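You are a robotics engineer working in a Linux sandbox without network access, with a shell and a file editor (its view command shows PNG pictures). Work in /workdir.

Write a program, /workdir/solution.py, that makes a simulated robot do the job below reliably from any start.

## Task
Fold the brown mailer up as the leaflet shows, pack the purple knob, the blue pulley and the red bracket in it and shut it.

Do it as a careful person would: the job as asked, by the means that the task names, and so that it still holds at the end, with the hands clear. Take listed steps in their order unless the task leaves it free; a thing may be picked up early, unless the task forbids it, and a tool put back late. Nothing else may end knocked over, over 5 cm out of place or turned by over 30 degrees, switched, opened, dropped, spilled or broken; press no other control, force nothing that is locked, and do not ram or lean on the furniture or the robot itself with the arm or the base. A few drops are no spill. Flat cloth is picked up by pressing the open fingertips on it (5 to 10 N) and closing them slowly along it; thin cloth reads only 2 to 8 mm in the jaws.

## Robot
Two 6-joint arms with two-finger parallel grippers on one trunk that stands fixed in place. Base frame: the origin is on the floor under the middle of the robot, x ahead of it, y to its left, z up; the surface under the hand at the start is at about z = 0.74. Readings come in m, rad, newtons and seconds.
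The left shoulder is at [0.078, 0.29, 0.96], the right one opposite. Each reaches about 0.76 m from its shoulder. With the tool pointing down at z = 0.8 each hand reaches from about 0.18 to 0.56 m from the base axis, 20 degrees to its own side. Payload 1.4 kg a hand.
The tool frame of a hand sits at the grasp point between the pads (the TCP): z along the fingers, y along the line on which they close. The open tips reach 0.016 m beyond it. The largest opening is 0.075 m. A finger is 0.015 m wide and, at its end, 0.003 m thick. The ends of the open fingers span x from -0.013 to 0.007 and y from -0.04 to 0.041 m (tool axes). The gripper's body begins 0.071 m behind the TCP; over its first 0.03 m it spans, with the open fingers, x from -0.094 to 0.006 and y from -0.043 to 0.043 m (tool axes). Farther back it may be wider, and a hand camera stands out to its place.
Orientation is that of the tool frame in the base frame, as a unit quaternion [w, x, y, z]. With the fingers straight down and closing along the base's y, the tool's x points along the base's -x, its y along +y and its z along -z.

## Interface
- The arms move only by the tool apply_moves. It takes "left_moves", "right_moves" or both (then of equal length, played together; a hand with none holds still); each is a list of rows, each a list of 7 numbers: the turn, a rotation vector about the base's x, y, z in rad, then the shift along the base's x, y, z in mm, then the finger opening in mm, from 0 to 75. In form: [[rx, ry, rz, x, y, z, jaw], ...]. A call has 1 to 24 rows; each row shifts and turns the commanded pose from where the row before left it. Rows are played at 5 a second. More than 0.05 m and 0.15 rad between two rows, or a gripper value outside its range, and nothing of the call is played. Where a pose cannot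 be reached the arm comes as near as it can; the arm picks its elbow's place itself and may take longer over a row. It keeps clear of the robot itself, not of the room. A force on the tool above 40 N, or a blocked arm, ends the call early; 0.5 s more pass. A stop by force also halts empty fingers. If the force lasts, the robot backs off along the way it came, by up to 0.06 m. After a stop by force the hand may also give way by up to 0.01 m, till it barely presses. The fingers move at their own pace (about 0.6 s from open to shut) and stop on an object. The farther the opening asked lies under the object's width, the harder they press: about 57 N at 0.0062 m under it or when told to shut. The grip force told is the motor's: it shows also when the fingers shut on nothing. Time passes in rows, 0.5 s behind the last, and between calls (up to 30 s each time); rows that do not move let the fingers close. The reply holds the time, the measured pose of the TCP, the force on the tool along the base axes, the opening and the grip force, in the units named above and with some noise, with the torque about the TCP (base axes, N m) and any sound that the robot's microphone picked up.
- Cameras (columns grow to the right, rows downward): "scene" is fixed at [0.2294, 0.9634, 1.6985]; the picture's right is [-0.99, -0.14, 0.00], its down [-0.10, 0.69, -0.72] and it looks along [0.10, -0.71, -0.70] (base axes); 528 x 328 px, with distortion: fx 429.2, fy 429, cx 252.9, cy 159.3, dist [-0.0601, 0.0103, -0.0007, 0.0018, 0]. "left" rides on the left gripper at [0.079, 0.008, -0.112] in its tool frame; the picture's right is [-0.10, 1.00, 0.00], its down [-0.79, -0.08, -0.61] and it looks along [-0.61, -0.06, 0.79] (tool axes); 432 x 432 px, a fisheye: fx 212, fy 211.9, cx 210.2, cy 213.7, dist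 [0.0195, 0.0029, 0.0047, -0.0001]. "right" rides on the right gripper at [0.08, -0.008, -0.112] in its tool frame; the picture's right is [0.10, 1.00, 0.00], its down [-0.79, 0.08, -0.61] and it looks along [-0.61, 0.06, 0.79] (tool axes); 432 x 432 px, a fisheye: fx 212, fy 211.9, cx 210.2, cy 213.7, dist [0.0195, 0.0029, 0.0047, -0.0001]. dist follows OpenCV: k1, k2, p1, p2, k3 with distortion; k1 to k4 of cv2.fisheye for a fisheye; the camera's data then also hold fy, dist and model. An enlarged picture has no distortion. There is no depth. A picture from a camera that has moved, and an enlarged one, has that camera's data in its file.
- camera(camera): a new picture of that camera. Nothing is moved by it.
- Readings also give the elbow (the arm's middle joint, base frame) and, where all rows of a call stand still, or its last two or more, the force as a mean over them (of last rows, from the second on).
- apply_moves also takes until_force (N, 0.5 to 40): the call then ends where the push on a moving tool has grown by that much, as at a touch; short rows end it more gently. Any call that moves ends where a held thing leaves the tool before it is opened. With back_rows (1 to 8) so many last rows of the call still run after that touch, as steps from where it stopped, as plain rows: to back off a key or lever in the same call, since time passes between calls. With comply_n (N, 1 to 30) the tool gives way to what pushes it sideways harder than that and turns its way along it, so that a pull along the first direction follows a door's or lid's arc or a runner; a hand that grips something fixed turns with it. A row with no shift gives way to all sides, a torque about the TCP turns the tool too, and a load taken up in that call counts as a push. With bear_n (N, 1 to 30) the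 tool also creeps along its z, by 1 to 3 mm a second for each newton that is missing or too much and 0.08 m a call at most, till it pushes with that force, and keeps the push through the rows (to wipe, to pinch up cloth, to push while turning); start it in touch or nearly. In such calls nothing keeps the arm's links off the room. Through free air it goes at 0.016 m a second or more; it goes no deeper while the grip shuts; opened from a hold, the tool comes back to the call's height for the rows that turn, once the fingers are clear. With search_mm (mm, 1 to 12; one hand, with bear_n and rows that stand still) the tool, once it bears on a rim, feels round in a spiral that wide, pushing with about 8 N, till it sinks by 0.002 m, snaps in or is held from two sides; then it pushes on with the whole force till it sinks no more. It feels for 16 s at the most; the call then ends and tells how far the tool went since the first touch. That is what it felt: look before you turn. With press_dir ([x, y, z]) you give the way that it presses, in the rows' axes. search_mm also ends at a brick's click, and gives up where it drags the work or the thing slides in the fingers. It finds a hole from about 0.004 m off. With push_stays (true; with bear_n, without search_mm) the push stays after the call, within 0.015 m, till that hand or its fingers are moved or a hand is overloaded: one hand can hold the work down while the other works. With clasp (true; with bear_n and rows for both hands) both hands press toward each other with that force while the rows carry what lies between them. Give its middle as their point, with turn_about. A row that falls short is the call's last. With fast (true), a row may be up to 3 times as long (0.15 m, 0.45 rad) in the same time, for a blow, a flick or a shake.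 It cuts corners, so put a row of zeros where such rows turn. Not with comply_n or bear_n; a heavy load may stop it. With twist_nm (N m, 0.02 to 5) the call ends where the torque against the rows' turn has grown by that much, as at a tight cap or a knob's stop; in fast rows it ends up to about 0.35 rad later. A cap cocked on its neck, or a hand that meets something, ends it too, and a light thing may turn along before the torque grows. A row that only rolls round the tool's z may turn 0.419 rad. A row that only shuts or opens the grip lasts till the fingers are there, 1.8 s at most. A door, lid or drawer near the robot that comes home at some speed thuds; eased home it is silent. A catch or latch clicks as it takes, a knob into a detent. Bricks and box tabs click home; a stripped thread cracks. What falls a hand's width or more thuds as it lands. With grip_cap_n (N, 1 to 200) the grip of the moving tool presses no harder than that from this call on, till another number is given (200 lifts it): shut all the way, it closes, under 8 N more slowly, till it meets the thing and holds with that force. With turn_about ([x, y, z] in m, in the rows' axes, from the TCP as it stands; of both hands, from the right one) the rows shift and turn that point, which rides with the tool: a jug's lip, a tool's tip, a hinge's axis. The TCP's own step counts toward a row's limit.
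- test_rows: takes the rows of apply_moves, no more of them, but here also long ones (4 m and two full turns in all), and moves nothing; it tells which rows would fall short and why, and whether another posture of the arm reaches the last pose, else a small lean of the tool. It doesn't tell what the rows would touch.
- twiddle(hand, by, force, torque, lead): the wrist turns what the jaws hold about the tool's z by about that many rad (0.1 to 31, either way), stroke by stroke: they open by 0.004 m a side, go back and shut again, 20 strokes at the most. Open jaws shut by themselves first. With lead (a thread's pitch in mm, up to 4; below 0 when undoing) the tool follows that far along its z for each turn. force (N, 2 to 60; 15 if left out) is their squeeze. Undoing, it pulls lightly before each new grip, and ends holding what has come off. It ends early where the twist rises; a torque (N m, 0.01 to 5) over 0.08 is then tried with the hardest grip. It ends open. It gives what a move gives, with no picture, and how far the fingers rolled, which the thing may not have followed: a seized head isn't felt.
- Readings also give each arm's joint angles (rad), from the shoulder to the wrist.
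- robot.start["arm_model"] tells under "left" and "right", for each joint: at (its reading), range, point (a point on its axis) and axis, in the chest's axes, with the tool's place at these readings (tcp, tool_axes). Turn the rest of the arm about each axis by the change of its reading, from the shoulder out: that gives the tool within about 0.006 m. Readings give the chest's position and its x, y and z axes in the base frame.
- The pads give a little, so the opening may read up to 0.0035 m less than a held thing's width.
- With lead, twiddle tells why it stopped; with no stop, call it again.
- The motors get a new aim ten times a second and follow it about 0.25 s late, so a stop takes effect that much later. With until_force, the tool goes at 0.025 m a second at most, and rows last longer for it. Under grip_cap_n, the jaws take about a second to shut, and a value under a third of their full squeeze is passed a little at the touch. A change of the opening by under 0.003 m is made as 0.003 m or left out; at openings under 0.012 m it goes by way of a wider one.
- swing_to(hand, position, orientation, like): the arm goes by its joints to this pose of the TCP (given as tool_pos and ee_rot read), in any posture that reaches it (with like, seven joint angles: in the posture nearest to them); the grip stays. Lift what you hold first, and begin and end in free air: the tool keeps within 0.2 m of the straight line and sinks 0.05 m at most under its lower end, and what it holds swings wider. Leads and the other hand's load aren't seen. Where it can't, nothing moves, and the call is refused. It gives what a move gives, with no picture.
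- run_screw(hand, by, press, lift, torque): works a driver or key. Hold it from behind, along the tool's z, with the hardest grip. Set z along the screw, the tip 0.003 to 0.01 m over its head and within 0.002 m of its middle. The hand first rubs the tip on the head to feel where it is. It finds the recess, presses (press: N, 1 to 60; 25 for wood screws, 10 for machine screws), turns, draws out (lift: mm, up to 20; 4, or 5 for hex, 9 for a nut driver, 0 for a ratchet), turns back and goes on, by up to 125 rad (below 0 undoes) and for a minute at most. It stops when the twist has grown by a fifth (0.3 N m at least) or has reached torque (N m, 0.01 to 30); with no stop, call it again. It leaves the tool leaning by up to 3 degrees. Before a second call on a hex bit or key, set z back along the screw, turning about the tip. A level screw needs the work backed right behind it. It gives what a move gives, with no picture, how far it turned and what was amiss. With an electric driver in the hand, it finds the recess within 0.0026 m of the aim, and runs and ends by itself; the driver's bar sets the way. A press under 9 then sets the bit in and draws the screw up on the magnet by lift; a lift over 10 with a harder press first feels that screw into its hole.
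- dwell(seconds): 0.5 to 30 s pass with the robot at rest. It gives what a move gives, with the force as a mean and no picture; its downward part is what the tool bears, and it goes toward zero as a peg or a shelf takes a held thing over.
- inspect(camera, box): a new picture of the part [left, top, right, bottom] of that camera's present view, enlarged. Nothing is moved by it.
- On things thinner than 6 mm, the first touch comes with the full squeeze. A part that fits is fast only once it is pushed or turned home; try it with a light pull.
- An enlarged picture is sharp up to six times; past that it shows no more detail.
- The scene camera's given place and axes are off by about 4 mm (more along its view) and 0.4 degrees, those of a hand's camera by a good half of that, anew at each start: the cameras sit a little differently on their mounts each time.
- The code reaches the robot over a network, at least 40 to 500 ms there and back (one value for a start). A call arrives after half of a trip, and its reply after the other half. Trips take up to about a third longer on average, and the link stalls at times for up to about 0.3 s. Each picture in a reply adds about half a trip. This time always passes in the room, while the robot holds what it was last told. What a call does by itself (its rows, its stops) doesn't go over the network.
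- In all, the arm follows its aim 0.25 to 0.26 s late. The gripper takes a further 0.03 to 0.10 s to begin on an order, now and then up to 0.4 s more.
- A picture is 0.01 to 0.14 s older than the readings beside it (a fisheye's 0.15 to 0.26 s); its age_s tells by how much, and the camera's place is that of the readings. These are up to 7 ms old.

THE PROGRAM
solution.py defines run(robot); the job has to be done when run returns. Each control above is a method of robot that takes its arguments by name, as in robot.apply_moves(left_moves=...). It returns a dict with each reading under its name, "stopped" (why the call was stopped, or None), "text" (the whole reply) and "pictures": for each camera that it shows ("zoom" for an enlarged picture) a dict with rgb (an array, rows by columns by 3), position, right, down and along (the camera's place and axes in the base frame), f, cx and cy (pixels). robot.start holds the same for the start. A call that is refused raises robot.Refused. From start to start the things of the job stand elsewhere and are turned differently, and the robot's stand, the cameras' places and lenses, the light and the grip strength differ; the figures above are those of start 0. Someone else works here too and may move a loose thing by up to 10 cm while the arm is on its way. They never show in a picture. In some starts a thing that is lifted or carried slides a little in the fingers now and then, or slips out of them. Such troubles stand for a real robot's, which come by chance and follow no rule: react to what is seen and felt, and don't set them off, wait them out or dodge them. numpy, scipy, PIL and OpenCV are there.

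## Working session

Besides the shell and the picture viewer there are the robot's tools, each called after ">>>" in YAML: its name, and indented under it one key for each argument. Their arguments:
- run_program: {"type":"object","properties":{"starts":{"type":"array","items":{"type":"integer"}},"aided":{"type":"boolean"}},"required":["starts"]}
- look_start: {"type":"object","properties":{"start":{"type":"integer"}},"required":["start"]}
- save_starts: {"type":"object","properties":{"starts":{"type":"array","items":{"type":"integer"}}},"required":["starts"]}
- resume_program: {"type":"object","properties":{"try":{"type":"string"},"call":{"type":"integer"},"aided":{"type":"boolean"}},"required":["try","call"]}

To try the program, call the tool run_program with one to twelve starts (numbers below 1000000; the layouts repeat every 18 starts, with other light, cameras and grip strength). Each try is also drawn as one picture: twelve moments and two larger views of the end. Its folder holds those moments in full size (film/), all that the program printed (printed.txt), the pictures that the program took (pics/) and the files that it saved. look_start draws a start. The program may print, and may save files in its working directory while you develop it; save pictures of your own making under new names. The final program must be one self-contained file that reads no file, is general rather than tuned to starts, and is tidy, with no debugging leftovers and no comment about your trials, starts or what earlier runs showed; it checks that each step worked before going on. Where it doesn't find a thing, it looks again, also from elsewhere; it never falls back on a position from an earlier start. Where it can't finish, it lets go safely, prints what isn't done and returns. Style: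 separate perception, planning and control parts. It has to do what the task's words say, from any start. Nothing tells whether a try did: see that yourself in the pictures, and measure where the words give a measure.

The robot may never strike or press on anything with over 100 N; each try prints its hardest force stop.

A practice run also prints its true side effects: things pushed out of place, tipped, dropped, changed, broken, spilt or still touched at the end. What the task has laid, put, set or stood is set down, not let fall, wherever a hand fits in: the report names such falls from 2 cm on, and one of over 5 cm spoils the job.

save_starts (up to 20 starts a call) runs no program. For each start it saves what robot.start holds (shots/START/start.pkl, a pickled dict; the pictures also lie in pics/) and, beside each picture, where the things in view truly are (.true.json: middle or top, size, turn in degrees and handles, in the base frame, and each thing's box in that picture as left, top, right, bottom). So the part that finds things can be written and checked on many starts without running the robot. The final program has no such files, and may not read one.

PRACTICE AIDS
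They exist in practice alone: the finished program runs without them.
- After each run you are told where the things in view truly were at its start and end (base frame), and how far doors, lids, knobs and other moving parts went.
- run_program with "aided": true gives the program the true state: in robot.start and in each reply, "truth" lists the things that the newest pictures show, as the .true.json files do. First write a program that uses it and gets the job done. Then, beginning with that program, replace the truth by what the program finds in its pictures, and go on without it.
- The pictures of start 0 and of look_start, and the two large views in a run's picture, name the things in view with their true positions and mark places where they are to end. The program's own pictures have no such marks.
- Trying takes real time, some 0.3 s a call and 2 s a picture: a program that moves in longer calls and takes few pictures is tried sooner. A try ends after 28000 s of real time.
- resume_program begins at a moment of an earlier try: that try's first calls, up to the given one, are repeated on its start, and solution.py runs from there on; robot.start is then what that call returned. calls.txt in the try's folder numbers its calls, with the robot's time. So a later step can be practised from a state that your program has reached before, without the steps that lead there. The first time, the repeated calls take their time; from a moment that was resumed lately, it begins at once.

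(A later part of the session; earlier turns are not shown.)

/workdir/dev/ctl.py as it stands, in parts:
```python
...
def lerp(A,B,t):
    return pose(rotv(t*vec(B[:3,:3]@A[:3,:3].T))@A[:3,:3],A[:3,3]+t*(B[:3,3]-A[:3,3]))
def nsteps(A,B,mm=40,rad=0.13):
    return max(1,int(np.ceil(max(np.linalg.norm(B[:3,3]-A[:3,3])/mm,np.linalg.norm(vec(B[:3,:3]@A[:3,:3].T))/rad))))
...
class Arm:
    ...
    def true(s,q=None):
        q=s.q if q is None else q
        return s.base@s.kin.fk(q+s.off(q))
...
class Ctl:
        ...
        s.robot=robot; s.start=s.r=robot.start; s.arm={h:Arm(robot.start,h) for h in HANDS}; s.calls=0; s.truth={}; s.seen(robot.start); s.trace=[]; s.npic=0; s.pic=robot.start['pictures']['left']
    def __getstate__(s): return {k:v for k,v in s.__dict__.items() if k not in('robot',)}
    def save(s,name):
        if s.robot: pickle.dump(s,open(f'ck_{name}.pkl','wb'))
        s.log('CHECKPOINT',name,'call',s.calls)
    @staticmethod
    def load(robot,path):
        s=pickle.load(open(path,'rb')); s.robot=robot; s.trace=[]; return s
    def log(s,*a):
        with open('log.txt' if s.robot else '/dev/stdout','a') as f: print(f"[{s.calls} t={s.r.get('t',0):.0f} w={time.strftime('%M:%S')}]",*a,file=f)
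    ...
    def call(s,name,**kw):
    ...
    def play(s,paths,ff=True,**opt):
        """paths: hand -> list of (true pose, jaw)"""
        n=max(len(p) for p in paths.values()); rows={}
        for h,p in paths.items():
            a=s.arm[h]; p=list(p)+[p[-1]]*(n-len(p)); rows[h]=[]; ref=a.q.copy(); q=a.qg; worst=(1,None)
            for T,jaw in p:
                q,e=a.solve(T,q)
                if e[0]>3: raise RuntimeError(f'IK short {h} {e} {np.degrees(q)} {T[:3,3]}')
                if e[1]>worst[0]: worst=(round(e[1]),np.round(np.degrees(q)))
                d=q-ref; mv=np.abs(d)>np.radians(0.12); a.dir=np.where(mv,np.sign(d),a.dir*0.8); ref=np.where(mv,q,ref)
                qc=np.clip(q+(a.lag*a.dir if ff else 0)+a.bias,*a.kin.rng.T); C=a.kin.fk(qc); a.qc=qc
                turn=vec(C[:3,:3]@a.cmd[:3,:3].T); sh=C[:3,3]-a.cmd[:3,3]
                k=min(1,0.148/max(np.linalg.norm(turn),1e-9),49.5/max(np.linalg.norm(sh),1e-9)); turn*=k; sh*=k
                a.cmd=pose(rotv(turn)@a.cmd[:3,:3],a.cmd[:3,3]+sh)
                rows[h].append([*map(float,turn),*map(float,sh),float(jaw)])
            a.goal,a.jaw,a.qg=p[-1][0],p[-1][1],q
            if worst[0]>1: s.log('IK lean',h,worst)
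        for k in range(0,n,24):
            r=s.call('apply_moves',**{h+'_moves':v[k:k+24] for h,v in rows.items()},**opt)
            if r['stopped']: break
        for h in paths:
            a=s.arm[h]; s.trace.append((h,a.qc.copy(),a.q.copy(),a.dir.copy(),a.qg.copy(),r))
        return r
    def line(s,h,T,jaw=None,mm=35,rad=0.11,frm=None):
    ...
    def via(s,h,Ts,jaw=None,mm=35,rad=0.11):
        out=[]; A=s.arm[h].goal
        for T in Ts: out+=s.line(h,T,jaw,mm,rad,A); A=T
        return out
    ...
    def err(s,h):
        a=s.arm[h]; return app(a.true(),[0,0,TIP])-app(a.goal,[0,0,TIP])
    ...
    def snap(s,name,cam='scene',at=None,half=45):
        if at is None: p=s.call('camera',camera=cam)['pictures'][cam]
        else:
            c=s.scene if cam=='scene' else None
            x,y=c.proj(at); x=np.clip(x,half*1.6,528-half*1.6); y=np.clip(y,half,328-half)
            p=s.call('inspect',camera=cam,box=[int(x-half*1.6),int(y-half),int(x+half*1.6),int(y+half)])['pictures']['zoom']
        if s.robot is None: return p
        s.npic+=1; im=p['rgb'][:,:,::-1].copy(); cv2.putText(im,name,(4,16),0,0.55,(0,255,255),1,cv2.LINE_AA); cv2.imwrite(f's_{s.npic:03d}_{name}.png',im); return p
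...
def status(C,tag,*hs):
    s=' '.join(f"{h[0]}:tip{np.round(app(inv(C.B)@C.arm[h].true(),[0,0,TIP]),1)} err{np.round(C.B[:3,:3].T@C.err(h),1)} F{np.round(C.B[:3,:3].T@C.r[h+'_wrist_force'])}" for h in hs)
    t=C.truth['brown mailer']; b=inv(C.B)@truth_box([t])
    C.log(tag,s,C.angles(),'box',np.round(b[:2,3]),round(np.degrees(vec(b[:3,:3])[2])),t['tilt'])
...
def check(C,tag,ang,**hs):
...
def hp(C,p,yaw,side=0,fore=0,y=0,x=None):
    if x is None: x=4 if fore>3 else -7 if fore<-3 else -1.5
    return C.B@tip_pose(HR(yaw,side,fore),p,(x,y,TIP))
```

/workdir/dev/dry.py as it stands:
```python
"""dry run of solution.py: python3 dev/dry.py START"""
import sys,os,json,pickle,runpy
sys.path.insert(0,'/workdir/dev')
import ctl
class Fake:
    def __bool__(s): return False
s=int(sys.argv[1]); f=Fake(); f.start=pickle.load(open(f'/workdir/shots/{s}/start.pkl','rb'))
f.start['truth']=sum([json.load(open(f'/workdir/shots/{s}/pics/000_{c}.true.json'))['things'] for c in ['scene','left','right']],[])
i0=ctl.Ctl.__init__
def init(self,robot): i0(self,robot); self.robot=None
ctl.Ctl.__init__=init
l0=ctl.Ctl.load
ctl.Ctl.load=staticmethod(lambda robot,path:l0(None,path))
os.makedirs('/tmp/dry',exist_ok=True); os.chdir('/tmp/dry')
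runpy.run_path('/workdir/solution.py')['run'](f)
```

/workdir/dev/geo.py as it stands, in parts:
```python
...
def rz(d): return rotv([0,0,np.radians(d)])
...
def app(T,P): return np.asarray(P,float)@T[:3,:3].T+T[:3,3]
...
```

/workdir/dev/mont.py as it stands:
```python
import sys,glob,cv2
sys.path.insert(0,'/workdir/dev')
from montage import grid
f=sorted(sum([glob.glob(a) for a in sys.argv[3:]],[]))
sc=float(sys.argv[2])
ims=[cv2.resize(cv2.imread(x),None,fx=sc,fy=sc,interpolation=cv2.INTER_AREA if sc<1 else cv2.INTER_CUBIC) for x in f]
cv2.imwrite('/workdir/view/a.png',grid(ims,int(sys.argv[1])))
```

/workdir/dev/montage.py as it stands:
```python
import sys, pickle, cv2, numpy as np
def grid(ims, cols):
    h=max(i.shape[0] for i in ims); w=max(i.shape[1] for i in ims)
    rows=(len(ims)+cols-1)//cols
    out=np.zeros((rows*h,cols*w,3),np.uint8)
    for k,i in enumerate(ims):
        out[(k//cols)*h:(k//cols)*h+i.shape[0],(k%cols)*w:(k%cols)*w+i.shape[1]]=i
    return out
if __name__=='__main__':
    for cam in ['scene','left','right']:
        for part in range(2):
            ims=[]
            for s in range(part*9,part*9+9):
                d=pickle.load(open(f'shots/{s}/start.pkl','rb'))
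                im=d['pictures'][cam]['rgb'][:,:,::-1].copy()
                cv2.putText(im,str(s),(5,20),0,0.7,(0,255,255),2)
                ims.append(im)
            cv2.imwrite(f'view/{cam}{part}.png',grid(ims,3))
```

View /workdir/start0/pics/000_scene.png

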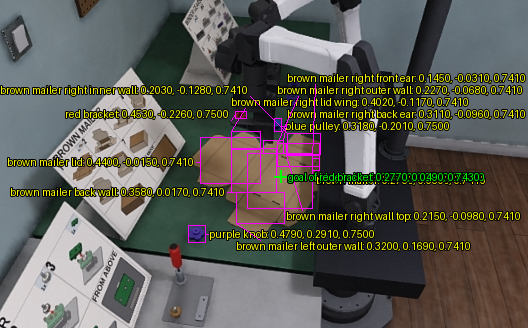

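```bash
cd /workdir; ls view; python3 dev/mont.py 3 1.3 shots/13/pics/000_left.png shots/13/pics/000_right.png shots/13/pics/000_scene.png; python3 -c "
import json
for c in ['left']:
    d=json.load(open('shots/13/pics/000_%s.true.json'%c))
    for t in d['things']: print(t)
"; cat shots/13/pics/000_left.json
```

```text
a.png
b.png
left0.png
left1.png
rect_raw.png
right0.png
right1.png
scene0.png
scene1.png
{'name': 'brown mailer', 'centre': [0.369, -0.002, 0.741], 'size': [0.196, 0.123, 0.003], 'yaw': -97.0, 'tilt': 0, 'foot_top_z': [0.74, 0.743], 'box': [102, 148, 209, 210]}
{'name': 'purple knob', 'centre': [0.638, 0.151, 0.75], 'size': [0.044, 0.046, 0.02], 'yaw': -125.0, 'tilt': 0, 'foot_top_z': [0.74, 0.76], 'box': [226, 262, 243, 276]}
{'name': 'brown mailer inside', 'top': [0.373, -0.003, 0.743], 'size': [0.152, 0.096], 'yaw': -97.0}
{'name': 'blue pulley', 'centre': [0.572, -0.274, 0.75], 'size': [0.042, 0.042, 0.02], 'yaw': 41.0, 'tilt': 0, 'foot_top_z': [0.74, 0.759], 'box': [73, 252, 88, 266]}
{'name': 'red bracket', 'centre': [0.464, -0.272, 0.75], 'size': [0.044, 0.044, 0.02], 'yaw': 70.0, 'tilt': 0, 'foot_top_z': [0.74, 0.76], 'box': [55, 219, 75, 240]}
{'name': 'brown mailer left front ear', 'centre': [0.296, 0.13, 0.741], 'handles': [[0.302, 0.152, 0.741]], 'moves': 'turns', 'axis': [0.99, -0.12, 0.0], 'pivot': [0.29, 0.103, 0.741], 'now': -0.0, 'shut_open': [90.0, 0.0], 'box': [207, 123, 242, 154]}
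{'name': 'brown mailer front wall', 'centre': [0.28, 0.009, 0.741], 'moves': 'turns', 'axis': [0.12, 0.99, 0.0], 'pivot': [0.308, 0.005, 0.741], 'now': 0.0, 'shut_open': [90.0, 0.0], 'box': [99, 116, 209, 159]}
{'name': 'bearing plate', 'centre': [0.37, -0.47, 0.744], 'size': [0.188, 0.044, 0.009], 'yaw': -90.0, 'tilt': 0, 'foot_top_z': [0.74, 0.749], 'box': [-16, 193, 27, 215]}
{'name': 'brown mailer left outer wall', 'centre': [0.385, 0.124, 0.741], 'moves': 'turns', 'axis': [0.99, -0.12, 0.0], 'pivot': [0.381, 0.095, 0.741], 'now': 0.0, 'shut_open': [90.0, 0.0], 'box': [205, 152, 242, 211]}
{'name': 'brown mailer left wall top', 'centre': [0.389, 0.157, 0.741], 'moves': 'turns', 'axis': [0.99, -0.12, 0.0], 'pivot': [0.388, 0.153, 0.741], 'now': 0.0, 'shut_open': [90.0, 0.0], 'box': [232, 156, 244, 210]}
{'name': 'brown mailer left inner wall', 'centre': [0.393, 0.188, 0.741], 'handles': [[0.395, 0.209, 0.741]], 'moves': 'turns', 'axis': [0.99, -0.12, 0.0], 'pivot': [0.389, 0.16, 0.741], 'now': 0.0, 'shut_open': [90.0, 0.0], 'box': [236, 156, 274, 210]}
{'name': 'spacer tube', 'centre': [0.456, -0.502, 0.763], 'size': [0.016, 0.016, 0.04], 'yaw': -90.0, 'tilt': 0, 'foot_top_z': [0.743, 0.783], 'box': [2, 227, 14, 241]}
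{'name': 'spacer tube', 'centre': [0.456, -0.45, 0.763], 'size': [0.016, 0.016, 0.04], 'yaw': -90.0, 'tilt': 0, 'foot_top_z': [0.743, 0.783], 'box': [11, 225, 24, 240]}
{'name': 'brown mailer left back ear', 'centre': [0.473, 0.108, 0.741], 'handles': [[0.471, 0.131, 0.741]], 'moves': 'turns', 'axis': [0.99, -0.12, 0.0], 'pivot': [0.471, 0.081, 0.741], 'now': 0.0, 'shut_open': [90.0, 0.0], 'box': [203, 211, 230, 230]}
{'name': 'brown mailer right front ear', 'centre': [0.266, -0.113, 0.741], 'handles': [[0.267, -0.135, 0.741]], 'moves': 'turns', 'axis': [-0.99, 0.12, 0.0], 'pivot': [0.267, -0.085, 0.741], 'now': -0.0, 'shut_open': [90.0, 0.0], 'box': [76, 124, 109, 155]}
{'name': 'brown mailer back wall', 'centre': [0.459, -0.013, 0.741], 'moves': 'turns', 'axis': [-0.12, -0.99, 0.0], 'pivot': [0.43, -0.01, 0.741], 'now': -0.0, 'shut_open': [90.0, 0.0], 'box': [117, 207, 204, 231]}
{"position": [0.1781, 0.1002, 1.1095], "right": [0.1017, 0.9948, -0.009], "down": [0.783, -0.0745, 0.6176], "along": [0.6138, -0.0698, -0.7864], "f": 212.0, "cx": 210.2, "cy": 213.7, "fy": 211.9, "dist": [0.0195, 0.0029, 0.0047, -0.0001], "model": "fisheye", "age_s": 0.193}
```

View /workdir/view/a.png

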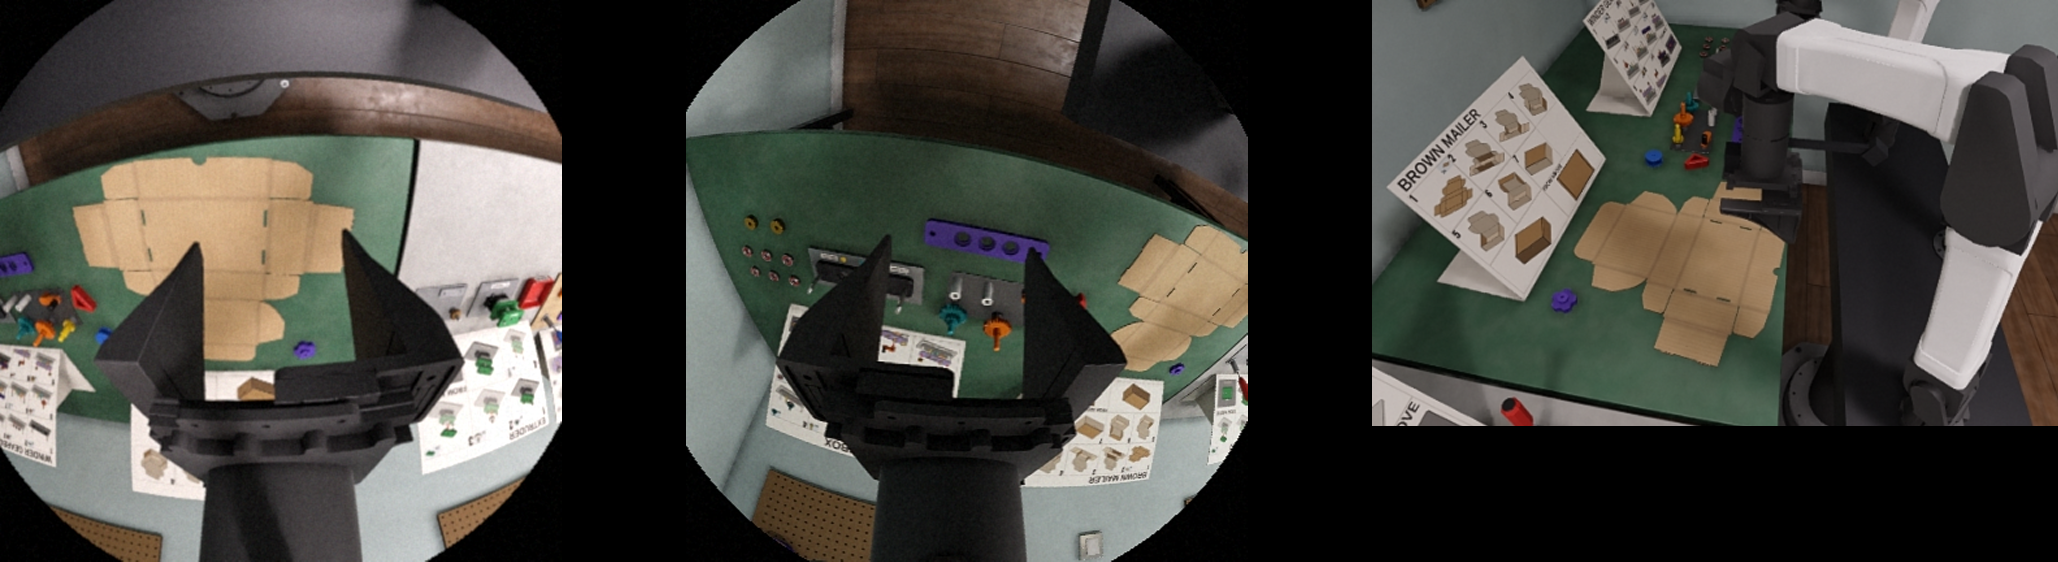

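```bash
cd /workdir; cat >> dev/ctl.py <<'EOF'
def route(C,h,pts,mm=12,rad=0.08):
    """pts: (T,jaw[,mm])"""
    a=C.arm[h]; A,j0=a.goal,a.jaw; out=[]
    for p in pts:
        T,j=p[0],p[1]; n=nsteps(A,T,p[2] if len(p)>2 else mm,rad)
        out+=[(lerp(A,T,(k+1)/n),j0+(j-j0)*(k+1)/n) for k in range(n)]; A,j0=T,j
    return out
def fork(C,H,az,a,r,lean,J,flip=1,dz=0,fore=0):
    """outer pad's tip edge at angle a, radius r from hinge point H; az: outward azimuth"""
    o=rz(az)[:,0]; p=np.asarray(H,float)+r*(np.cos(np.radians(a))*o+[0,0,np.sin(np.radians(a))])+[0,0,dz]
    return hp(C,p,az-90*flip,-lean*flip,fore,flip*J/2),J
EOF
cat > solution.py <<'EOF'
import sys; sys.path.insert(0,'/workdir/dev')
from ctl import *
def run(robot):
    C=Ctl.load(robot,'/workdir/runs/006_start13/ck_cal.pkl')
    hold=lambda z:hp(C,[50,-30,z],90,0,30)
    H=[-88,95,0]; R=57.5
    f=lambda a,r,J=60,dz=0,lean=7:fork(C,H,90,a,r,lean,J,1,dz)
    hold=lambda z:hp(C,[-85,-30,z],90,0,30)
    if not robot:
        check(C,'pry',{},left=f(0,65),right=(hold(3),40)); check(C,'over',{'fearL':165},left=f(165,45,20),right=(hold(3),40))
    H=[85,95,0]; hold=lambda z:hp(C,[80,-30,z],90,0,30)
    if not robot:
        check(C,'pry',{},left=f(0,65),right=(hold(3),40)); check(C,'over',{'bearL':165},left=f(165,45,20),right=(hold(3),40))
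    C.play({'right':C.via('right',[hold(30)],jaw=40),'left':C.via('left',[f(0,R+7,dz=80)[0],f(0,R+7,dz=15)[0]],jaw=60)})
    C.play({'right':C.via('right',[hold(-17)],mm=12),'left':route(C,'left',[f(0,R+7,dz=-3)],mm=5)}); status(C,'down','left','right')
    dz=-3+C.err('left')[2]; C.log('dz',dz)
    C.play({'left':route(C,'left',[f(0,R+7,dz=dz-1),f(0,R-14,dz=dz-1)],mm=5)}); status(C,'push','left')
    C.play({'left':route(C,'left',[f(a,R-14,dz=dz) for a in (10,20,30,45)],mm=4)}); status(C,'arc','left')
    last=45
    for a in (60,90,120,145,165):
        J=20 if a>60 else 40
        C.play({'left':route(C,'left',[f(x,42,J,dz+3) for x in np.linspace(last,a,4)],mm=10)}); status(C,f'p{a}','left')
        last=a*0.55-15
        C.play({'left':route(C,'left',[f(x,44,J+10,dz+3) for x in np.linspace(a,last,5)[1:]],mm=14)}); status(C,'free','left')
        if a==120:
            C.play({'left':route(C,'left',[f(x,42,J,dz+3) for x in np.linspace(last,a,4)],mm=14)}); status(C,f'p{a}','left')
            C.call('dwell',seconds=5); status(C,f'dwell','left')
            C.play({'left':route(C,'left',[f(x,44,J+10,dz+3) for x in np.linspace(a,last,5)[1:]],mm=14)}); status(C,'free','left')
    C.call('dwell',seconds=5); status(C,f'dwell','left')
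    C.snap('end',at=app(C.B,[80,80,20]),half=60)
    C.save('e')
EOF
python3 dev/dry.py 13 | cut -c1-200 | head -8
```

```text
[19 t=23 w=50:11] down l:tip[ 83.5 129.7   0.7] err[ 0. -0.  0.] F[-2. -0. -2.] r:tip[ 80.  -26.5 -15. ] err[0. 0. 0.] F[-1.  0.  0.] {} box [0. 0.] 0 0
[19 t=23 w=50:11] dz -2.999965931340853
[20 t=23 w=50:11] push l:tip[ 83.5 108.7  -0.3] err[-0.  0. -0.] F[-2. -0. -2.] {} box [0. 0.] 0 0
[21 t=23 w=50:11] arc l:tip[83.5 96.  31.4] err[-0.  0. -0.] F[-2. -0. -2.] {} box [0. 0.] 0 0
[22 t=23 w=50:11] p60 l:tip[83.5 96.1 38.8] err[-0.  0. -0.] F[-2. -0. -2.] {} box [0. 0.] 0 0
[23 t=23 w=50:11] free l:tip[ 83.5 112.   16.6] err[ 0. -0.  0.] F[-2. -0. -2.] {} box [0. 0.] 0 0
[24 t=23 w=50:11] p90 l:tip[83.5 85.1 43.2] err[-0.  0.  0.] F[-2. -0. -2.] {} box [0. 0.] 0 0
[25 t=23 w=50:11] free l:tip[ 83.5 116.4  26.7] err[ 0. -0.  0.] F[-2. -0. -2.] {} box [0. 0.] 0 0
```

```bash
cd /workdir; python3 -u dev/dry.py 13 | grep -v '^\[' | cut -c1-220;  python3 -u dev/dry.py 13 | grep -i 'lean'
```

```text
pry | l q[29, 27, 127, 19, 83, 20] e0 tbl34 plat39  | r q[43, 29, 127, 6, 69, -32] e0 tbl34 plat60  | hh54
over | l q[43, 32, 116, 24, 84, 34] e0 tbl46 plat34  | r q[43, 29, 127, 6, 69, -32] e0 tbl34 plat60  | hh3
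pry | l q[21, 56, 73, 45, 83, 12] e0 tbl34 plat83  | r q[27, 50, 87, 31, 63, -49] e0 tbl34 plat85  | hh54
over | l q[31, 62, 59, 52, 83, 22] e0 tbl46 plat82  | r q[27, 50, 87, 31, 63, -49] e0 tbl34 plat85  | hh3
```

```bash
cd /workdir; sed -i 's/hp(C,\[80,-30,z\],90,0,30)/hp(C,[85,-50,z],90,0,35)/' solution.py; python3 -u dev/dry.py 13 | grep -v '^\[' | cut -c1-220 | tail -2
```

```text
pry | l q[21, 56, 73, 45, 83, 12] e0 tbl34 plat83  | r q[23, 48, 93, 26, 58, -52] e0 tbl32 plat85  | hh84
over | l q[31, 62, 59, 52, 83, 22] e0 tbl46 plat82  | r q[23, 48, 93, 26, 58, -52] e0 tbl32 plat85  | hh16
```

>>> resume_program:
  try: "006_start13"
  call: 17
  aided: true

```text
start 13: the program ran to its end; ended at 71 s after 19 calls; force stops 0; side effects: mailer back is still touched; picture: runs/010_start13/film.png
truly, at the start (base frame, m): brown mailer middle [0.369, -0.002, 0.741], turned -97.0 degrees; purple knob middle [0.638, 0.151, 0.75], turned -125.0 degrees; brown mailer inside top [0.373, -0.003, 0.743], turned -97.0 degrees; blue pulley middle [0.572, -0.274, 0.75], turned 41.0 degrees; red bracket middle [0.464, -0.272, 0.75], turned 70.0 degrees; brown mailer left front ear middle [0.296, 0.13, 0.741], turned to -0.0 degrees (shut 90.0, open 0.0); brown mailer front wall middle [0.28, 0.009, 0.741], turned to 0.0 degrees (shut 90.0, open 0.0); bearing plate middle [0.37, -0.47, 0.744], turned -90.0 degrees; brown mailer left outer wall middle [0.385, 0.124, 0.741], turned to 0.0 degrees (shut 90.0, open 0.0); brown mailer left wall top middle [0.389, 0.157, 0.741], turned to 0.0 degrees (shut 90.0, open 0.0); brown mailer left inner wall middle [0.393, 0.188, 0.741], turned to 0.0 degrees (shut 90.0, open 0.0); spacer tube middle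 [0.456, -0.502, 0.763], turned -90.0 degrees; spacer tube middle [0.456, -0.45, 0.763], turned -90.0 degrees; brown mailer left back ear middle [0.473, 0.108, 0.741], turned to 0.0 degrees (shut 90.0, open 0.0); brown mailer right front ear middle [0.266, -0.113, 0.741], turned to -0.0 degrees (shut 90.0, open 0.0); brown mailer back wall middle [0.459, -0.013, 0.741], turned to -0.0 degrees (shut 90.0, open 0.0)
truly, at the end (base frame, m): brown mailer middle [0.373, 0.003, 0.742], turned -97.0 degrees; purple knob middle [0.638, 0.151, 0.75], turned -125.0 degrees; brown mailer inside top [0.377, 0.002, 0.743], turned -97.0 degrees; blue pulley middle [0.572, -0.274, 0.75], turned 41.0 degrees; brown mailer back wall middle [0.463, -0.008, 0.741], turned to 0.0 degrees (shut 90.0, open 0.0); brown mailer left back ear middle [0.476, 0.112, 0.749], turned to 15.3 degrees (shut 90.0, open 0.0); brown mailer right back ear middle [0.447, -0.13, 0.742], turned to 0.0 degrees (shut 90.0, open 0.0); brown mailer left outer wall middle [0.388, 0.129, 0.742], turned to 0.0 degrees (shut 90.0, open 0.0); brown mailer right lid wing middle [0.539, -0.127, 0.742], turned to 0.0 degrees (shut 90.0, open 0.0); brown mailer right outer wall middle [0.357, -0.124, 0.742], turned to 0.0 degrees (shut 90.0, open 0.0); brown mailer lid middle [0.551, -0.019, 0.741], turned to 0.0 degrees (shut 90.0, open 0.0); brown mailer left wall top middle [0.392, 0.161, 0.742], turned to -0.0 degrees (shut 90.0, open 0.0); brown mailer left lid wing middle [0.565, 0.088, 0.742], turned to 0.0 degrees (shut 90.0, open 0.0); brown mailer right wall top middle [0.354, -0.156, 0.742], turned to -0.0 degrees (shut 90.0, open 0.0); brown mailer left inner wall middle [0.396, 0.193, 0.742], turned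 to -0.0 degrees (shut 90.0, open 0.0); brown mailer right inner wall middle [0.35, -0.188, 0.742], turned to -0.0 degrees (shut 90.0, open 0.0)
truly, parts that move: brown mailer left front ear turns from 90 (shut) to 0 (open) degrees: -0 at the start, -0 to -0 on the way, -0 at the end; brown mailer front wall turns from 90 (shut) to 0 (open) degrees: 0 at the start, 0 to 0 on the way, 0 at the end; brown mailer left outer wall turns from 90 (shut) to 0 (open) degrees: 0 at the start, 0 to 0 on the way, 0 at the end; brown mailer left wall top turns from 90 (shut) to 0 (open) degrees: 0 at the start, 0 to 0 on the way, -0 at the end; brown mailer left inner wall turns from 90 (shut) to 0 (open) degrees: 0 at the start, 0 to 0 on the way, -0 at the end; brown mailer left back ear turns from 90 (shut) to 0 (open) degrees: 0 at the start, 0 to 40.8 on the way, 15.3 at the end; brown mailer right front ear turns from 90 (shut) to 0 (open) degrees: -0 at the start, -0 to -0 on the way, -0 at the end; brown mailer back wall turns from 90 (shut) to 0 (open) degrees: -0 at the start, -0 to -0 on the way, 0 at the end
```

```bash
cd /workdir; R=$(ls -d runs/*|tail -1); cat $R/log.txt
```

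```text
[19 t=29 w=50:51] down l:tip[ 82.6 129.8   4.5] err[-0.9  0.1  3.9] F[ 1. -1.  6.] r:tip[ 87.1 -42.7   6.4] err[ 2.1  4.1 21.1] F[-1. -1. 10.] {} box [3. 3.] 0 0
[19 t=29 w=50:51] dz 0.8866855019720106
[20 t=31 w=50:56] push l:tip[ 81.6 123.    4.2] err[-1.9 14.3  0.7] F[-8.  6.  2.] {} box [3. 3.] 0 0
[21 t=33 w=51:03] arc l:tip[ 82.2 115.2  33.8] err[-1.3 19.2 -1.5] F[-3.  5. -1.] {'bearL': 30.7} box [3. 3.] 0 0
[22 t=35 w=51:07] p60 l:tip[ 82.5 118.6  41.2] err[-1.  22.4 -1.5] F[0. 5. 0.] {'bearL': 40.8} box [3. 3.] 0 0
[23 t=36 w=51:11] free l:tip[ 81.6 114.   20.1] err[-1.9  2.  -0.4] F[-0.  0.  1.] {'bearL': 15.3} box [2. 4.] 0 0
[24 t=39 w=51:17] p90 l:tip[82.5 83.9 49. ] err[-1.  -1.1  1.9] F[-2.  1. -0.] {'bearL': 15.3} box [2. 4.] 0 0
[25 t=40 w=51:21] free l:tip[ 77.  118.5  22.9] err[-6.5  2.2 -7.7] F[-4.  1.  0.] {'bearL': 15.3} box [2. 4.] 0 0
[26 t=43 w=51:27] p120 l:tip[81.8 61.8 43.6] err[-1.7 -2.3  2.1] F[-7.  4.  1.] {'bearL': 15.3} box [2. 4.] 0 0
[27 t=45 w=51:30] free l:tip[ 82.1 109.3  37.7] err[-1.4  1.5 -2.2] F[ 4. -3.  0.] {'bearL': 15.3} box [2. 4.] 0 0
[28 t=47 w=51:35] p120 l:tip[83.7 62.4 43.6] err[ 0.2 -1.6  2.2] F[-5.  3.  0.] {'bearL': 15.3} box [2. 4.] 0 0
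[29 t=53 w=51:48] dwell l:tip[83.9 61.9 43.6] err[ 0.4 -2.2  2.1] F[-4.  2.  1.] {'bearL': 15.3} box [2. 4.] 0 0
[30 t=54 w=51:53] free l:tip[ 82.3 108.1  38.3] err[-1.2  0.3 -1.6] F[ 4. -2.  0.] {'bearL': 15.3} box [2. 4.] 0 0
[31 t=57 w=51:59] p145 l:tip[85.2 48.6 30.3] err[ 1.7 -2.1  1.1] F[-6.  2.  2.] {'bearL': 15.3} box [2. 4.] 0 0
[32 t=59 w=52:05] free l:tip[81.7 99.8 43.6] err[-1.8  0.9 -1.9] F[ 2. -1. -1.] {'bearL': 15.3} box [3. 4.] 0 0
[33 t=62 w=52:11] p165 l:tip[84.4 42.9 18.2] err[ 0.9 -1.6  2.3] F[-6.  3.  1.] {'bearL': 15.3} box [3. 4.] 0 0
[34 t=64 w=52:17] free l:tip[80.3 92.5 46.2] err[-3.2  1.5 -2.1] F[ 8. -3. -1.] {'bearL': 15.3} box [3. 4.] 0 0
[35 t=70 w=52:30] dwell l:tip[80.2 92.8 46.3] err[-3.3  1.9 -2.1] F[ 4. -1.  0.] {'bearL': 15.3} box [3. 5.] 0 0
[36 t=70 w=52:32] CHECKPOINT e call 36
```

```bash
cd /workdir; R=$(ls -d runs/*|tail -1); cut -c1-100 $R/calls.txt | sed -n '1,3p;16,24p'; ls $R; python3 - <<'EOF'
import re
s=open('dev/ctl.py').read()
s=s.replace("""    def __getstate__(s): return {k:v for k,v in s.__dict__.items() if k not in('robot',)}""","""    def __getstate__(s):
        d={k:v for k,v in s.__dict__.items() if k not in('robot','start','trace')}; d['r']={k:v for k,v in s.r.items() if k!='pictures'}; return d
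    def auto(s):
        if s.robot: os.makedirs('ck',exist_ok=True); pickle.dump(s,open(f'ck/{s.calls}.pkl','wb'))""")
s=s.replace("""        for h in paths:
            a=s.arm[h]; s.trace.append((h,a.qc.copy(),a.q.copy(),a.dir.copy(),a.qg.copy(),r))
""","""        s.auto()
""")
open('dev/ctl.py','w').write(s)
EOF
cat > solution.py <<'EOF'
import sys; sys.path.insert(0,'/workdir/dev')
from ctl import *
def run(robot):
    C=Ctl.load(robot,'/workdir/runs/006_start13/ck_cal.pkl')
    R=57.5
    f=lambda a,r,J=60,dz=0,lean=7:fork(C,H,90,a,r,lean,J,1,dz)
    def e(a,pre,J=60,dz=0):
        x,z=R*np.cos(np.radians(a))-pre,R*np.sin(np.radians(a)); return f(np.degrees(np.arctan2(z,x)),np.hypot(x,z),J,dz)
    H=[85,95,0]; hold=lambda z:hp(C,[85,-50,z],90,0,35)
    C.play({'right':C.via('right',[hold(30)],jaw=40),'left':C.via('left',[f(0,R+7,dz=80)[0],f(0,R+7,dz=15)[0]],jaw=60)})
    C.play({'right':C.via('right',[hold(-17)],mm=12),'left':route(C,'left',[f(0,R+7,dz=-3)],mm=5)}); status(C,'down','left','right')
    dz=-3+C.err('left')[2]; C.log('dz',dz)
    C.play({'left':route(C,'left',[f(0,R+7,dz=dz-1),f(0,R-12,dz=dz-1)],mm=7)+[]}); status(C,'push','left')
    C.play({'left':route(C,'left',[e(a,12,60,dz) for a in (10,20,30,45,58)],mm=6)}); status(C,'arc','left')
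    C.play({'left':route(C,'left',[f(75,50,50,dz),f(90,42,30,dz)],mm=8)}); status(C,'p90','left')
    C.play({'left':route(C,'left',[f(70,40,40,dz),f(35,60,50,dz)],mm=14)}); status(C,'free','left')
    C.play({'left':route(C,'left',[f(70,40,40,dz),f(90,42,30,dz),f(120,42,20,dz+2)],mm=14)}); status(C,'p120','left')
    for a in (120,145,165):
        C.play({'left':route(C,'left',[f(x,42,20,dz+2) for x in np.linspace(90 if a>120 else 120,a,4)],mm=12)}); 
        if a==120: C.call('dwell',seconds=5)
        status(C,f'p{a}','left')
        C.play({'left':route(C,'left',[f(x,42,30,dz+2) for x in np.linspace(a,90,4)[1:]]+[f(45,55,50,dz)],mm=14)}); status(C,'free','left')
        if a==120 and 0: break
    C.call('dwell',seconds=10); status(C,f'dwell','left')
    C.snap('end',at=app(C.B,[80,80,20]),half=60)
EOF
python3 -u dev/dry.py 13 | tail -1
```

```text
1 2.7 s apply_moves
2 4.5 s apply_moves
3 4.8 s camera
16 20.9 s camera
17 23.3 s apply_moves
18 27.1 s apply_moves
19 28.6 s apply_moves
20 30.6 s apply_moves
21 33.4 s apply_moves
22 34.9 s apply_moves
23 36.5 s apply_moves
24 38.8 s apply_moves
calls.txt
ck_e.pkl
film
film.png
log.txt
pics
printed.txt
s_001_end.png
solution.py
[32 t=23 w=53:41] dwell l:tip[ 83.5 109.1  38.9] err[ 0. -0. -0.] F[-2. -0. -2.] {} box [0. 0.] 0 0
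```

>>> resume_program:
  try: "006_start13"
  call: 17
  aided: true

```text
start 13: the program ran to its end; ended at 68 s after 16 calls; force stops 0; side effects: mailer is still touched; mailer back is still touched; picture: runs/011_start13/film.png
truly, at the start (base frame, m): brown mailer middle [0.369, -0.002, 0.741], turned -97.0 degrees; purple knob middle [0.638, 0.151, 0.75], turned -125.0 degrees; brown mailer inside top [0.373, -0.003, 0.743], turned -97.0 degrees; blue pulley middle [0.572, -0.274, 0.75], turned 41.0 degrees; red bracket middle [0.464, -0.272, 0.75], turned 70.0 degrees; brown mailer left front ear middle [0.296, 0.13, 0.741], turned to -0.0 degrees (shut 90.0, open 0.0); brown mailer front wall middle [0.28, 0.009, 0.741], turned to 0.0 degrees (shut 90.0, open 0.0); bearing plate middle [0.37, -0.47, 0.744], turned -90.0 degrees; brown mailer left outer wall middle [0.385, 0.124, 0.741], turned to 0.0 degrees (shut 90.0, open 0.0); brown mailer left wall top middle [0.389, 0.157, 0.741], turned to 0.0 degrees (shut 90.0, open 0.0); brown mailer left inner wall middle [0.393, 0.188, 0.741], turned to 0.0 degrees (shut 90.0, open 0.0); spacer tube middle [0.456, -0.502, 0.763], turned -90.0 degrees; spacer tube middle [0.456, -0.45, 0.763], turned -90.0 degrees; brown mailer left back ear middle [0.473, 0.108, 0.741], turned to 0.0 degrees (shut 90.0, open 0.0); brown mailer right front ear middle [0.266, -0.113, 0.741], turned to -0.0 degrees (shut 90.0, open 0.0); brown mailer back wall middle [0.459, -0.013, 0.741], turned to -0.0 degrees (shut 90.0, open 0.0)
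truly, at the end (base frame, m): brown mailer middle [0.373, 0.002, 0.742], turned -97.0 degrees; purple knob middle [0.638, 0.151, 0.75], turned -125.0 degrees; brown mailer inside top [0.377, 0.002, 0.743], turned -97.0 degrees; blue pulley middle [0.572, -0.274, 0.75], turned 41.0 degrees; brown mailer left back ear middle [0.476, 0.11, 0.753], turned to 24.3 degrees (shut 90.0, open 0.0); brown mailer back wall middle [0.463, -0.009, 0.741], turned to -0.0 degrees (shut 90.0, open 0.0); brown mailer right back ear middle [0.446, -0.13, 0.742], turned to 0.0 degrees (shut 90.0, open 0.0); brown mailer left outer wall middle [0.388, 0.129, 0.742], turned to -0.0 degrees (shut 90.0, open 0.0); brown mailer left wall top middle [0.392, 0.161, 0.742], turned to -0.0 degrees (shut 90.0, open 0.0); brown mailer right outer wall middle [0.357, -0.124, 0.742], turned to 0.0 degrees (shut 90.0, open 0.0); brown mailer right lid wing middle [0.539, -0.127, 0.742], turned to 0.0 degrees (shut 90.0, open 0.0); brown mailer lid middle [0.551, -0.019, 0.741], turned to 0.0 degrees (shut 90.0, open 0.0); brown mailer left lid wing middle [0.565, 0.088, 0.742], turned to 0.0 degrees (shut 90.0, open 0.0); brown mailer left inner wall middle [0.396, 0.193, 0.742], turned to -0.0 degrees (shut 90.0, open 0.0); brown mailer right wall top middle [0.353, -0.156, 0.742], turned to -0.0 degrees (shut 90.0, open 0.0); brown mailer right inner wall middle [0.349, -0.188, 0.742], turned to -0.0 degrees (shut 90.0, open 0.0)
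truly, parts that move: brown mailer left front ear turns from 90 (shut) to 0 (open) degrees: -0 at the start, -0 to -0 on the way, -0 at the end; brown mailer front wall turns from 90 (shut) to 0 (open) degrees: 0 at the start, 0 to 0 on the way, 0 at the end; brown mailer left outer wall turns from 90 (shut) to 0 (open) degrees: 0 at the start, 0 to 0 on the way, -0 at the end; brown mailer left wall top turns from 90 (shut) to 0 (open) degrees: 0 at the start, 0 to 0 on the way, -0 at the end; brown mailer left inner wall turns from 90 (shut) to 0 (open) degrees: 0 at the start, 0 to 0 on the way, -0 at the end; brown mailer left back ear turns from 90 (shut) to 0 (open) degrees: 0 at the start, 0 to 24.3 on the way, 24.3 at the end; brown mailer right front ear turns from 90 (shut) to 0 (open) degrees: -0 at the start, -0 to -0 on the way, -0 at the end; brown mailer back wall turns from 90 (shut) to 0 (open) degrees: -0 at the start, -0 to -0 on the way, -0 at the end
```

```bash
cd /workdir; R=$(ls -d runs/*|tail -1); cat $R/log.txt
```

```text
[19 t=29 w=54:15] down l:tip[ 83.3 129.9   4.9] err[-0.2  0.2  4.3] F[ 3. -0.  3.] r:tip[ 84.8 -43.4   6.1] err[-0.2  3.3 20.8] F[-5. -4. 12.] {} box [3. 3.] 0 0
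[19 t=29 w=54:15] dz 1.2564886964682955
[20 t=30 w=54:21] push l:tip[ 82.7 122.7   4.4] err[-0.8 12.   0.5] F[-5.  4.  1.] {} box [3. 3.] 0 0
[21 t=33 w=54:37] arc l:tip[84.7 85.5 60. ] err[1.2 1.8 6.3] F[-3.  2. -0.] {'bearL': 24.3} box [3. 3.] 0 0
[22 t=35 w=54:44] p90 l:tip[81.8 79.5 44.1] err[-1.7 -0.6 -1. ] F[-1.  1.  1.] {'bearL': 24.3} box [3. 3.] 0 0
[23 t=36 w=54:50] free l:tip[ 81.4 119.7  34.9] err[-2.1  0.4 -3.8] F[ 7. -3. -3.] {'bearL': 24.3} box [3. 3.] 0 0
[24 t=38 w=54:58] p120 l:tip[82.8 64.1 40.3] err[-0.7  0.1 -0.6] F[-7.  3.  0.] {'bearL': 24.3} box [3. 3.] 0 0
[26 t=46 w=55:29] p120 l:tip[83.5 63.3 43.4] err[ 0.  -0.8  2.6] F[-2.  2.  0.] {'bearL': 24.3} box [2. 4.] 0 0
[27 t=48 w=55:39] free l:tip[ 81.8 110.2  41.5] err[-1.7  1.1 -1.7] F[ 7. -2. -0.] {'bearL': 24.3} box [2. 4.] 0 0
[28 t=50 w=55:50] p145 l:tip[84.9 48.3 29.8] err[ 1.4 -2.4  1.3] F[-2.  2.  1.] {'bearL': 24.3} box [2. 4.] 0 0
[29 t=52 w=55:58] free l:tip[ 80.9 110.6  40.6] err[-2.6  1.5 -2.6] F[ 4. -2. -1.] {'bearL': 24.3} box [2. 4.] 0 0
[30 t=55 w=56:10] p165 l:tip[84.9 43.2 16.5] err[ 1.4 -1.3  1.1] F[-5.  3.  0.] {'bearL': 24.3} box [2. 4.] 0 0
[31 t=57 w=56:20] free l:tip[ 81.2 110.5  39.3] err[-2.3  1.5 -3.9] F[ 5. -1.  0.] {'bearL': 24.3} box [3. 4.] 0 0
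[32 t=68 w=57:06] dwell l:tip[ 81.  111.   39.6] err[-2.5  1.9 -3.6] F[ 4. -1. -0.] {'bearL': 24.3} box [3. 4.] 0 0
```

```bash
cd /workdir
cat > solution.py <<'EOF'
import sys; sys.path.insert(0,'/workdir/dev')
from ctl import *
def run(robot):
    C=Ctl.load(robot,'/workdir/runs/011_start13/ck/23.pkl')
    R=57.5; dz=1.3
    f=lambda a,r,J=60,dz=0,lean=7:fork(C,H,90,a,r,lean,J,1,dz)
    def xz(x,z,J): return f(np.degrees(np.arctan2(z,x)),np.hypot(x,z),J,dz)
    H=[85,95,0]
    C.play({'left':route(C,'left',[xz(66,30,60),xz(66,8,60),xz(44,8,60),xz(32,25,60),xz(15,37,50),xz(-1,42,30)],mm=10)}); status(C,'p90','left')
    out=[xz(15,37,40),xz(45,30,50)]
    C.play({'left':route(C,'left',out,mm=14)}); status(C,'free','left')
    for a in (120,145,165):
        C.play({'left':route(C,'left',[xz(15,37,40)]+[f(x,42,20,dz+2) for x in np.linspace(90,a,4)],mm=14)}); 
        status(C,f'p{a}','left')
        C.play({'left':route(C,'left',[f(x,42,30,dz+2) for x in np.linspace(a,90,4)[1:]]+out,mm=18)}); status(C,'free','left')
    C.play({'left':route(C,'left',[xz(15,37,40)]+[f(x,42,20,dz+2) for x in np.linspace(90,165,4)],mm=14)}); 
    C.call('dwell',seconds=4); status(C,f'dwell','left')
    C.play({'left':route(C,'left',[f(x,42,30,dz+2) for x in np.linspace(a,90,4)[1:]]+out,mm=18)}); status(C,'free','left')
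    C.call('dwell',seconds=4); status(C,f'dwell','left')
EOF
python3 -u dev/dry.py 13 | tail -1
```

```text
[35 t=36 w=58:39] dwell l:tip[ 83.5 115.2  34.3] err[ 0. -0.  0.] F[ 7. -3. -3.] {'bearL': 24.3} box [3. 3.] 0 0
```

>>> resume_program:
  try: "011_start13"
  call: 23
  aided: true

```text
start 13: the program ran to its end; ended at 69 s after 12 calls; force stops 0; side effects: mailer is still touched; mailer back is still touched; picture: runs/012_start13/film.png
truly, at the start (base frame, m): brown mailer middle [0.369, -0.002, 0.741], turned -97.0 degrees; purple knob middle [0.638, 0.151, 0.75], turned -125.0 degrees; brown mailer inside top [0.373, -0.003, 0.743], turned -97.0 degrees; blue pulley middle [0.572, -0.274, 0.75], turned 41.0 degrees; red bracket middle [0.464, -0.272, 0.75], turned 70.0 degrees; brown mailer left front ear middle [0.296, 0.13, 0.741], turned to -0.0 degrees (shut 90.0, open 0.0); brown mailer front wall middle [0.28, 0.009, 0.741], turned to 0.0 degrees (shut 90.0, open 0.0); bearing plate middle [0.37, -0.47, 0.744], turned -90.0 degrees; brown mailer left outer wall middle [0.385, 0.124, 0.741], turned to 0.0 degrees (shut 90.0, open 0.0); brown mailer left wall top middle [0.389, 0.157, 0.741], turned to 0.0 degrees (shut 90.0, open 0.0); brown mailer left inner wall middle [0.393, 0.188, 0.741], turned to 0.0 degrees (shut 90.0, open 0.0); spacer tube middle [0.456, -0.502, 0.763], turned -90.0 degrees; spacer tube middle [0.456, -0.45, 0.763], turned -90.0 degrees; brown mailer left back ear middle [0.473, 0.108, 0.741], turned to 0.0 degrees (shut 90.0, open 0.0); brown mailer right front ear middle [0.266, -0.113, 0.741], turned to -0.0 degrees (shut 90.0, open 0.0); brown mailer back wall middle [0.459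, -0.013, 0.741], turned to -0.0 degrees (shut 90.0, open 0.0)
truly, at the end (base frame, m): brown mailer middle [0.373, 0.002, 0.742], turned -97.0 degrees; purple knob middle [0.638, 0.151, 0.75], turned -125.0 degrees; brown mailer inside top [0.377, 0.002, 0.743], turned -97.0 degrees; blue pulley middle [0.572, -0.274, 0.75], turned 41.0 degrees; brown mailer left back ear middle [0.473, 0.083, 0.769], turned to 94.6 degrees (shut 90.0, open 0.0); brown mailer back wall middle [0.463, -0.009, 0.741], turned to -0.0 degrees (shut 90.0, open 0.0); brown mailer right back ear middle [0.446, -0.13, 0.742], turned to 0.0 degrees (shut 90.0, open 0.0); brown mailer left outer wall middle [0.388, 0.129, 0.742], turned to -0.0 degrees (shut 90.0, open 0.0); brown mailer left wall top middle [0.392, 0.161, 0.742], turned to -0.0 degrees (shut 90.0, open 0.0); brown mailer right outer wall middle [0.357, -0.124, 0.742], turned to 0.0 degrees (shut 90.0, open 0.0); brown mailer right lid wing middle [0.539, -0.127, 0.742], turned to 0.0 degrees (shut 90.0, open 0.0); brown mailer left lid wing middle [0.565, 0.088, 0.742], turned to 0.0 degrees (shut 90.0, open 0.0); brown mailer lid middle [0.551, -0.02, 0.741], turned to 0.0 degrees (shut 90.0, open 0.0); brown mailer left inner wall middle [0.396, 0.193, 0.742], turned to -0.0 degrees (shut 90.0, open 0.0); brown mailer right wall top middle [0.353, -0.156, 0.742], turned to -0.0 degrees (shut 90.0, open 0.0); brown mailer right inner wall middle [0.349, -0.188, 0.742], turned to -0.0 degrees (shut 90.0, open 0.0)
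truly, parts that move: brown mailer left front ear turns from 90 (shut) to 0 (open) degrees: -0 at the start, -0 to -0 on the way, -0 at the end; brown mailer front wall turns from 90 (shut) to 0 (open) degrees: 0 at the start, 0 to 0 on the way, 0 at the end; brown mailer left outer wall turns from 90 (shut) to 0 (open) degrees: 0 at the start, 0 to 0 on the way, -0 at the end; brown mailer left wall top turns from 90 (shut) to 0 (open) degrees: 0 at the start, 0 to 0 on the way, -0 at the end; brown mailer left inner wall turns from 90 (shut) to 0 (open) degrees: 0 at the start, 0 to 0 on the way, -0 at the end; brown mailer left back ear turns from 90 (shut) to 0 (open) degrees: 0 at the start, 0 to 162.4 on the way, 94.6 at the end; brown mailer right front ear turns from 90 (shut) to 0 (open) degrees: -0 at the start, -0 to -0 on the way, -0 at the end; brown mailer back wall turns from 90 (shut) to 0 (open) degrees: -0 at the start, -0 to -0 on the way, -0 at the end
```

```bash
cd /workdir; R=$(ls -d runs/*|tail -1); cat $R/log.txt; top -bn1 | head -12
```

```text
[24 t=40 w=59:35] p90 l:tip[83.1 84.7 44.2] err[-0.4  5.6 -0.9] F[-6.  4. -1.] {'bearL': 87.8} box [3. 3.] 0 0
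[25 t=41 w=59:39] free l:tip[ 81.  116.7  31.7] err[-2.5  1.5 -2.6] F[ 7. -3. -2.] {'bearL': 42.6} box [3. 3.] 0 0
[26 t=43 w=59:46] p120 l:tip[82.2 68.  41.6] err[-1.3  3.9  0.7] F[-7.  4.  0.] {'bearL': 118.1} box [2. 4.] 0 0
[27 t=45 w=59:51] free l:tip[ 82.4 116.4  31. ] err[-1.1  1.2 -3.3] F[ 6. -2. -1.] {'bearL': 59.1} box [2. 4.] 0 0
[28 t=47 w=59:57] p145 l:tip[84.4 54.6 31. ] err[0.9 3.9 2.4] F[-1.  2.  1.] {'bearL': 141.8} box [2. 4.] 0 0
[29 t=49 w=00:03] free l:tip[ 81.4 116.5  31.9] err[-2.1  1.3 -2.4] F[ 6. -2. -1.] {'bearL': 72.1} box [2. 4.] 0 0
[30 t=52 w=00:10] p165 l:tip[85.6 47.2 18.1] err[2.1 2.7 2.7] F[-2.  2.  1.] {'bearL': 162.4} box [2. 4.] 0 0
[31 t=54 w=00:16] free l:tip[ 80.7 116.   31.4] err[-2.8  0.8 -2.9] F[ 5. -1. -1.] {'bearL': 83.2} box [2. 4.] 0 0
[33 t=61 w=00:35] dwell l:tip[84.8 46.4 19. ] err[1.3 1.9 3.6] F[-4.  3.  1.] {'bearL': 161.6} box [3. 4.] 0 0
[34 t=64 w=00:44] free l:tip[ 82.5 116.2  31.6] err[-1.   1.  -2.7] F[ 5. -1. -0.] {'bearL': 94.6} box [3. 4.] 0 0
[35 t=68 w=00:59] dwell l:tip[ 82.4 116.6  31.6] err[-1.1  1.4 -2.8] F[ 4. -1. -1.] {'bearL': 94.6} box [3. 4.] 0 0
top - 07:01:45 up 59 min,  0 users,  load average: 0.07, 0.04, 0.00
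Tasks: 81 total, 1 running, 80 sleep, 0 d-sleep, 0 stopped, 0 zombie
%Cpu(s):  2.4 us,  2.4 sy,  0.0 ni, 95.1 id,  0.0 wa,  0.0 hi,  0.0 si,  0.0 st 
MiB Mem :   3984.7 total,   3826.6 free,    236.7 used,     89.5 buff/cache     
MiB Swap:      0.0 total,      0.0 free,      0.0 used.   3748.1 avail Mem 

  PID USER      PR  NI    VIRT    RES    SHR S  %CPU  %MEM     TIME+ COMMAND
    1 root      10 -10   65792  13480  10072 S   0.0   0.3   0:09.09 process_a+
    2 root      20   0       0      0      0 S   0.0   0.0   0:00.00 kthreadd
    3 root      20   0       0      0      0 S   0.0   0.0   0:00.00 pool_work+
    4 root       0 -20       0      0      0 I   0.0   0.0   0:00.00 kworker/R+
    5 root       0 -20       0      0      0 I   0.0   0.0   0:00.00 kworker/R+
```

```bash
cd /workdir
cat > solution.py <<'EOF'
import sys; sys.path.insert(0,'/workdir/dev')
from ctl import *
def run(robot):
    C=Ctl.load(robot,'/workdir/runs/012_start13/ck/34.pkl'); C.calls=35
    R=57.5; dz=1.3
    f=lambda a,r,J=60,dz=0,lean=7:fork(C,H,90,a,r,lean,J,1,dz)
    def xz(x,z,J): return f(np.degrees(np.arctan2(z,x)),np.hypot(x,z),J,dz)
    H=[85,95,0]
    out=[xz(15,37,40)]
    for t in (8,20):
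        C.play({'left':route(C,'left',[f(x,42,20,dz+2) for x in np.linspace(90,165,4)],mm=18)}); 
        C.call('dwell',seconds=t); status(C,f'dwell','left')
        C.play({'left':route(C,'left',[f(x,42,30,dz+2) for x in np.linspace(165,90,4)[1:]]+out,mm=18)}); status(C,'free','left')
    # reverse fold with the inner finger's pad
    C.play({'left':route(C,'left',[xz(15,80,40),xz(15,80,75)],mm=18)})
    g=lambda x,z:(hp(C,[85,95+x,z+dz],0,5,0,-37.5),75)
    C.play({'left':route(C,'left',[g(-60,75),g(-60,30),g(-8,32)],mm=14)}); status(C,'rev','left')
    C.play({'left':route(C,'left',[g(-50,32)],mm=14)}); status(C,'free','left')
    C.play({'left':route(C,'left',[g(15,32)],mm=14)}); status(C,'rev','left')
    C.play({'left':route(C,'left',[g(-40,32)],mm=14)}); status(C,'free','left')
    C.play({'left':route(C,'left',[g(15,32),g(35,15)],mm=14)}); status(C,'rev','left')
    C.play({'left':route(C,'left',[g(15,32),g(-30,32)],mm=14)}); status(C,'free','left')
EOF
python3 -u dev/dry.py 13 | tail -1
```

```text
[48 t=64 w=02:01] free l:tip[ 83.5 102.4  36.6] err[-0.  0.  0.] F[ 5. -1. -0.] {'bearL': 94.6} box [3. 4.] 0 0
```

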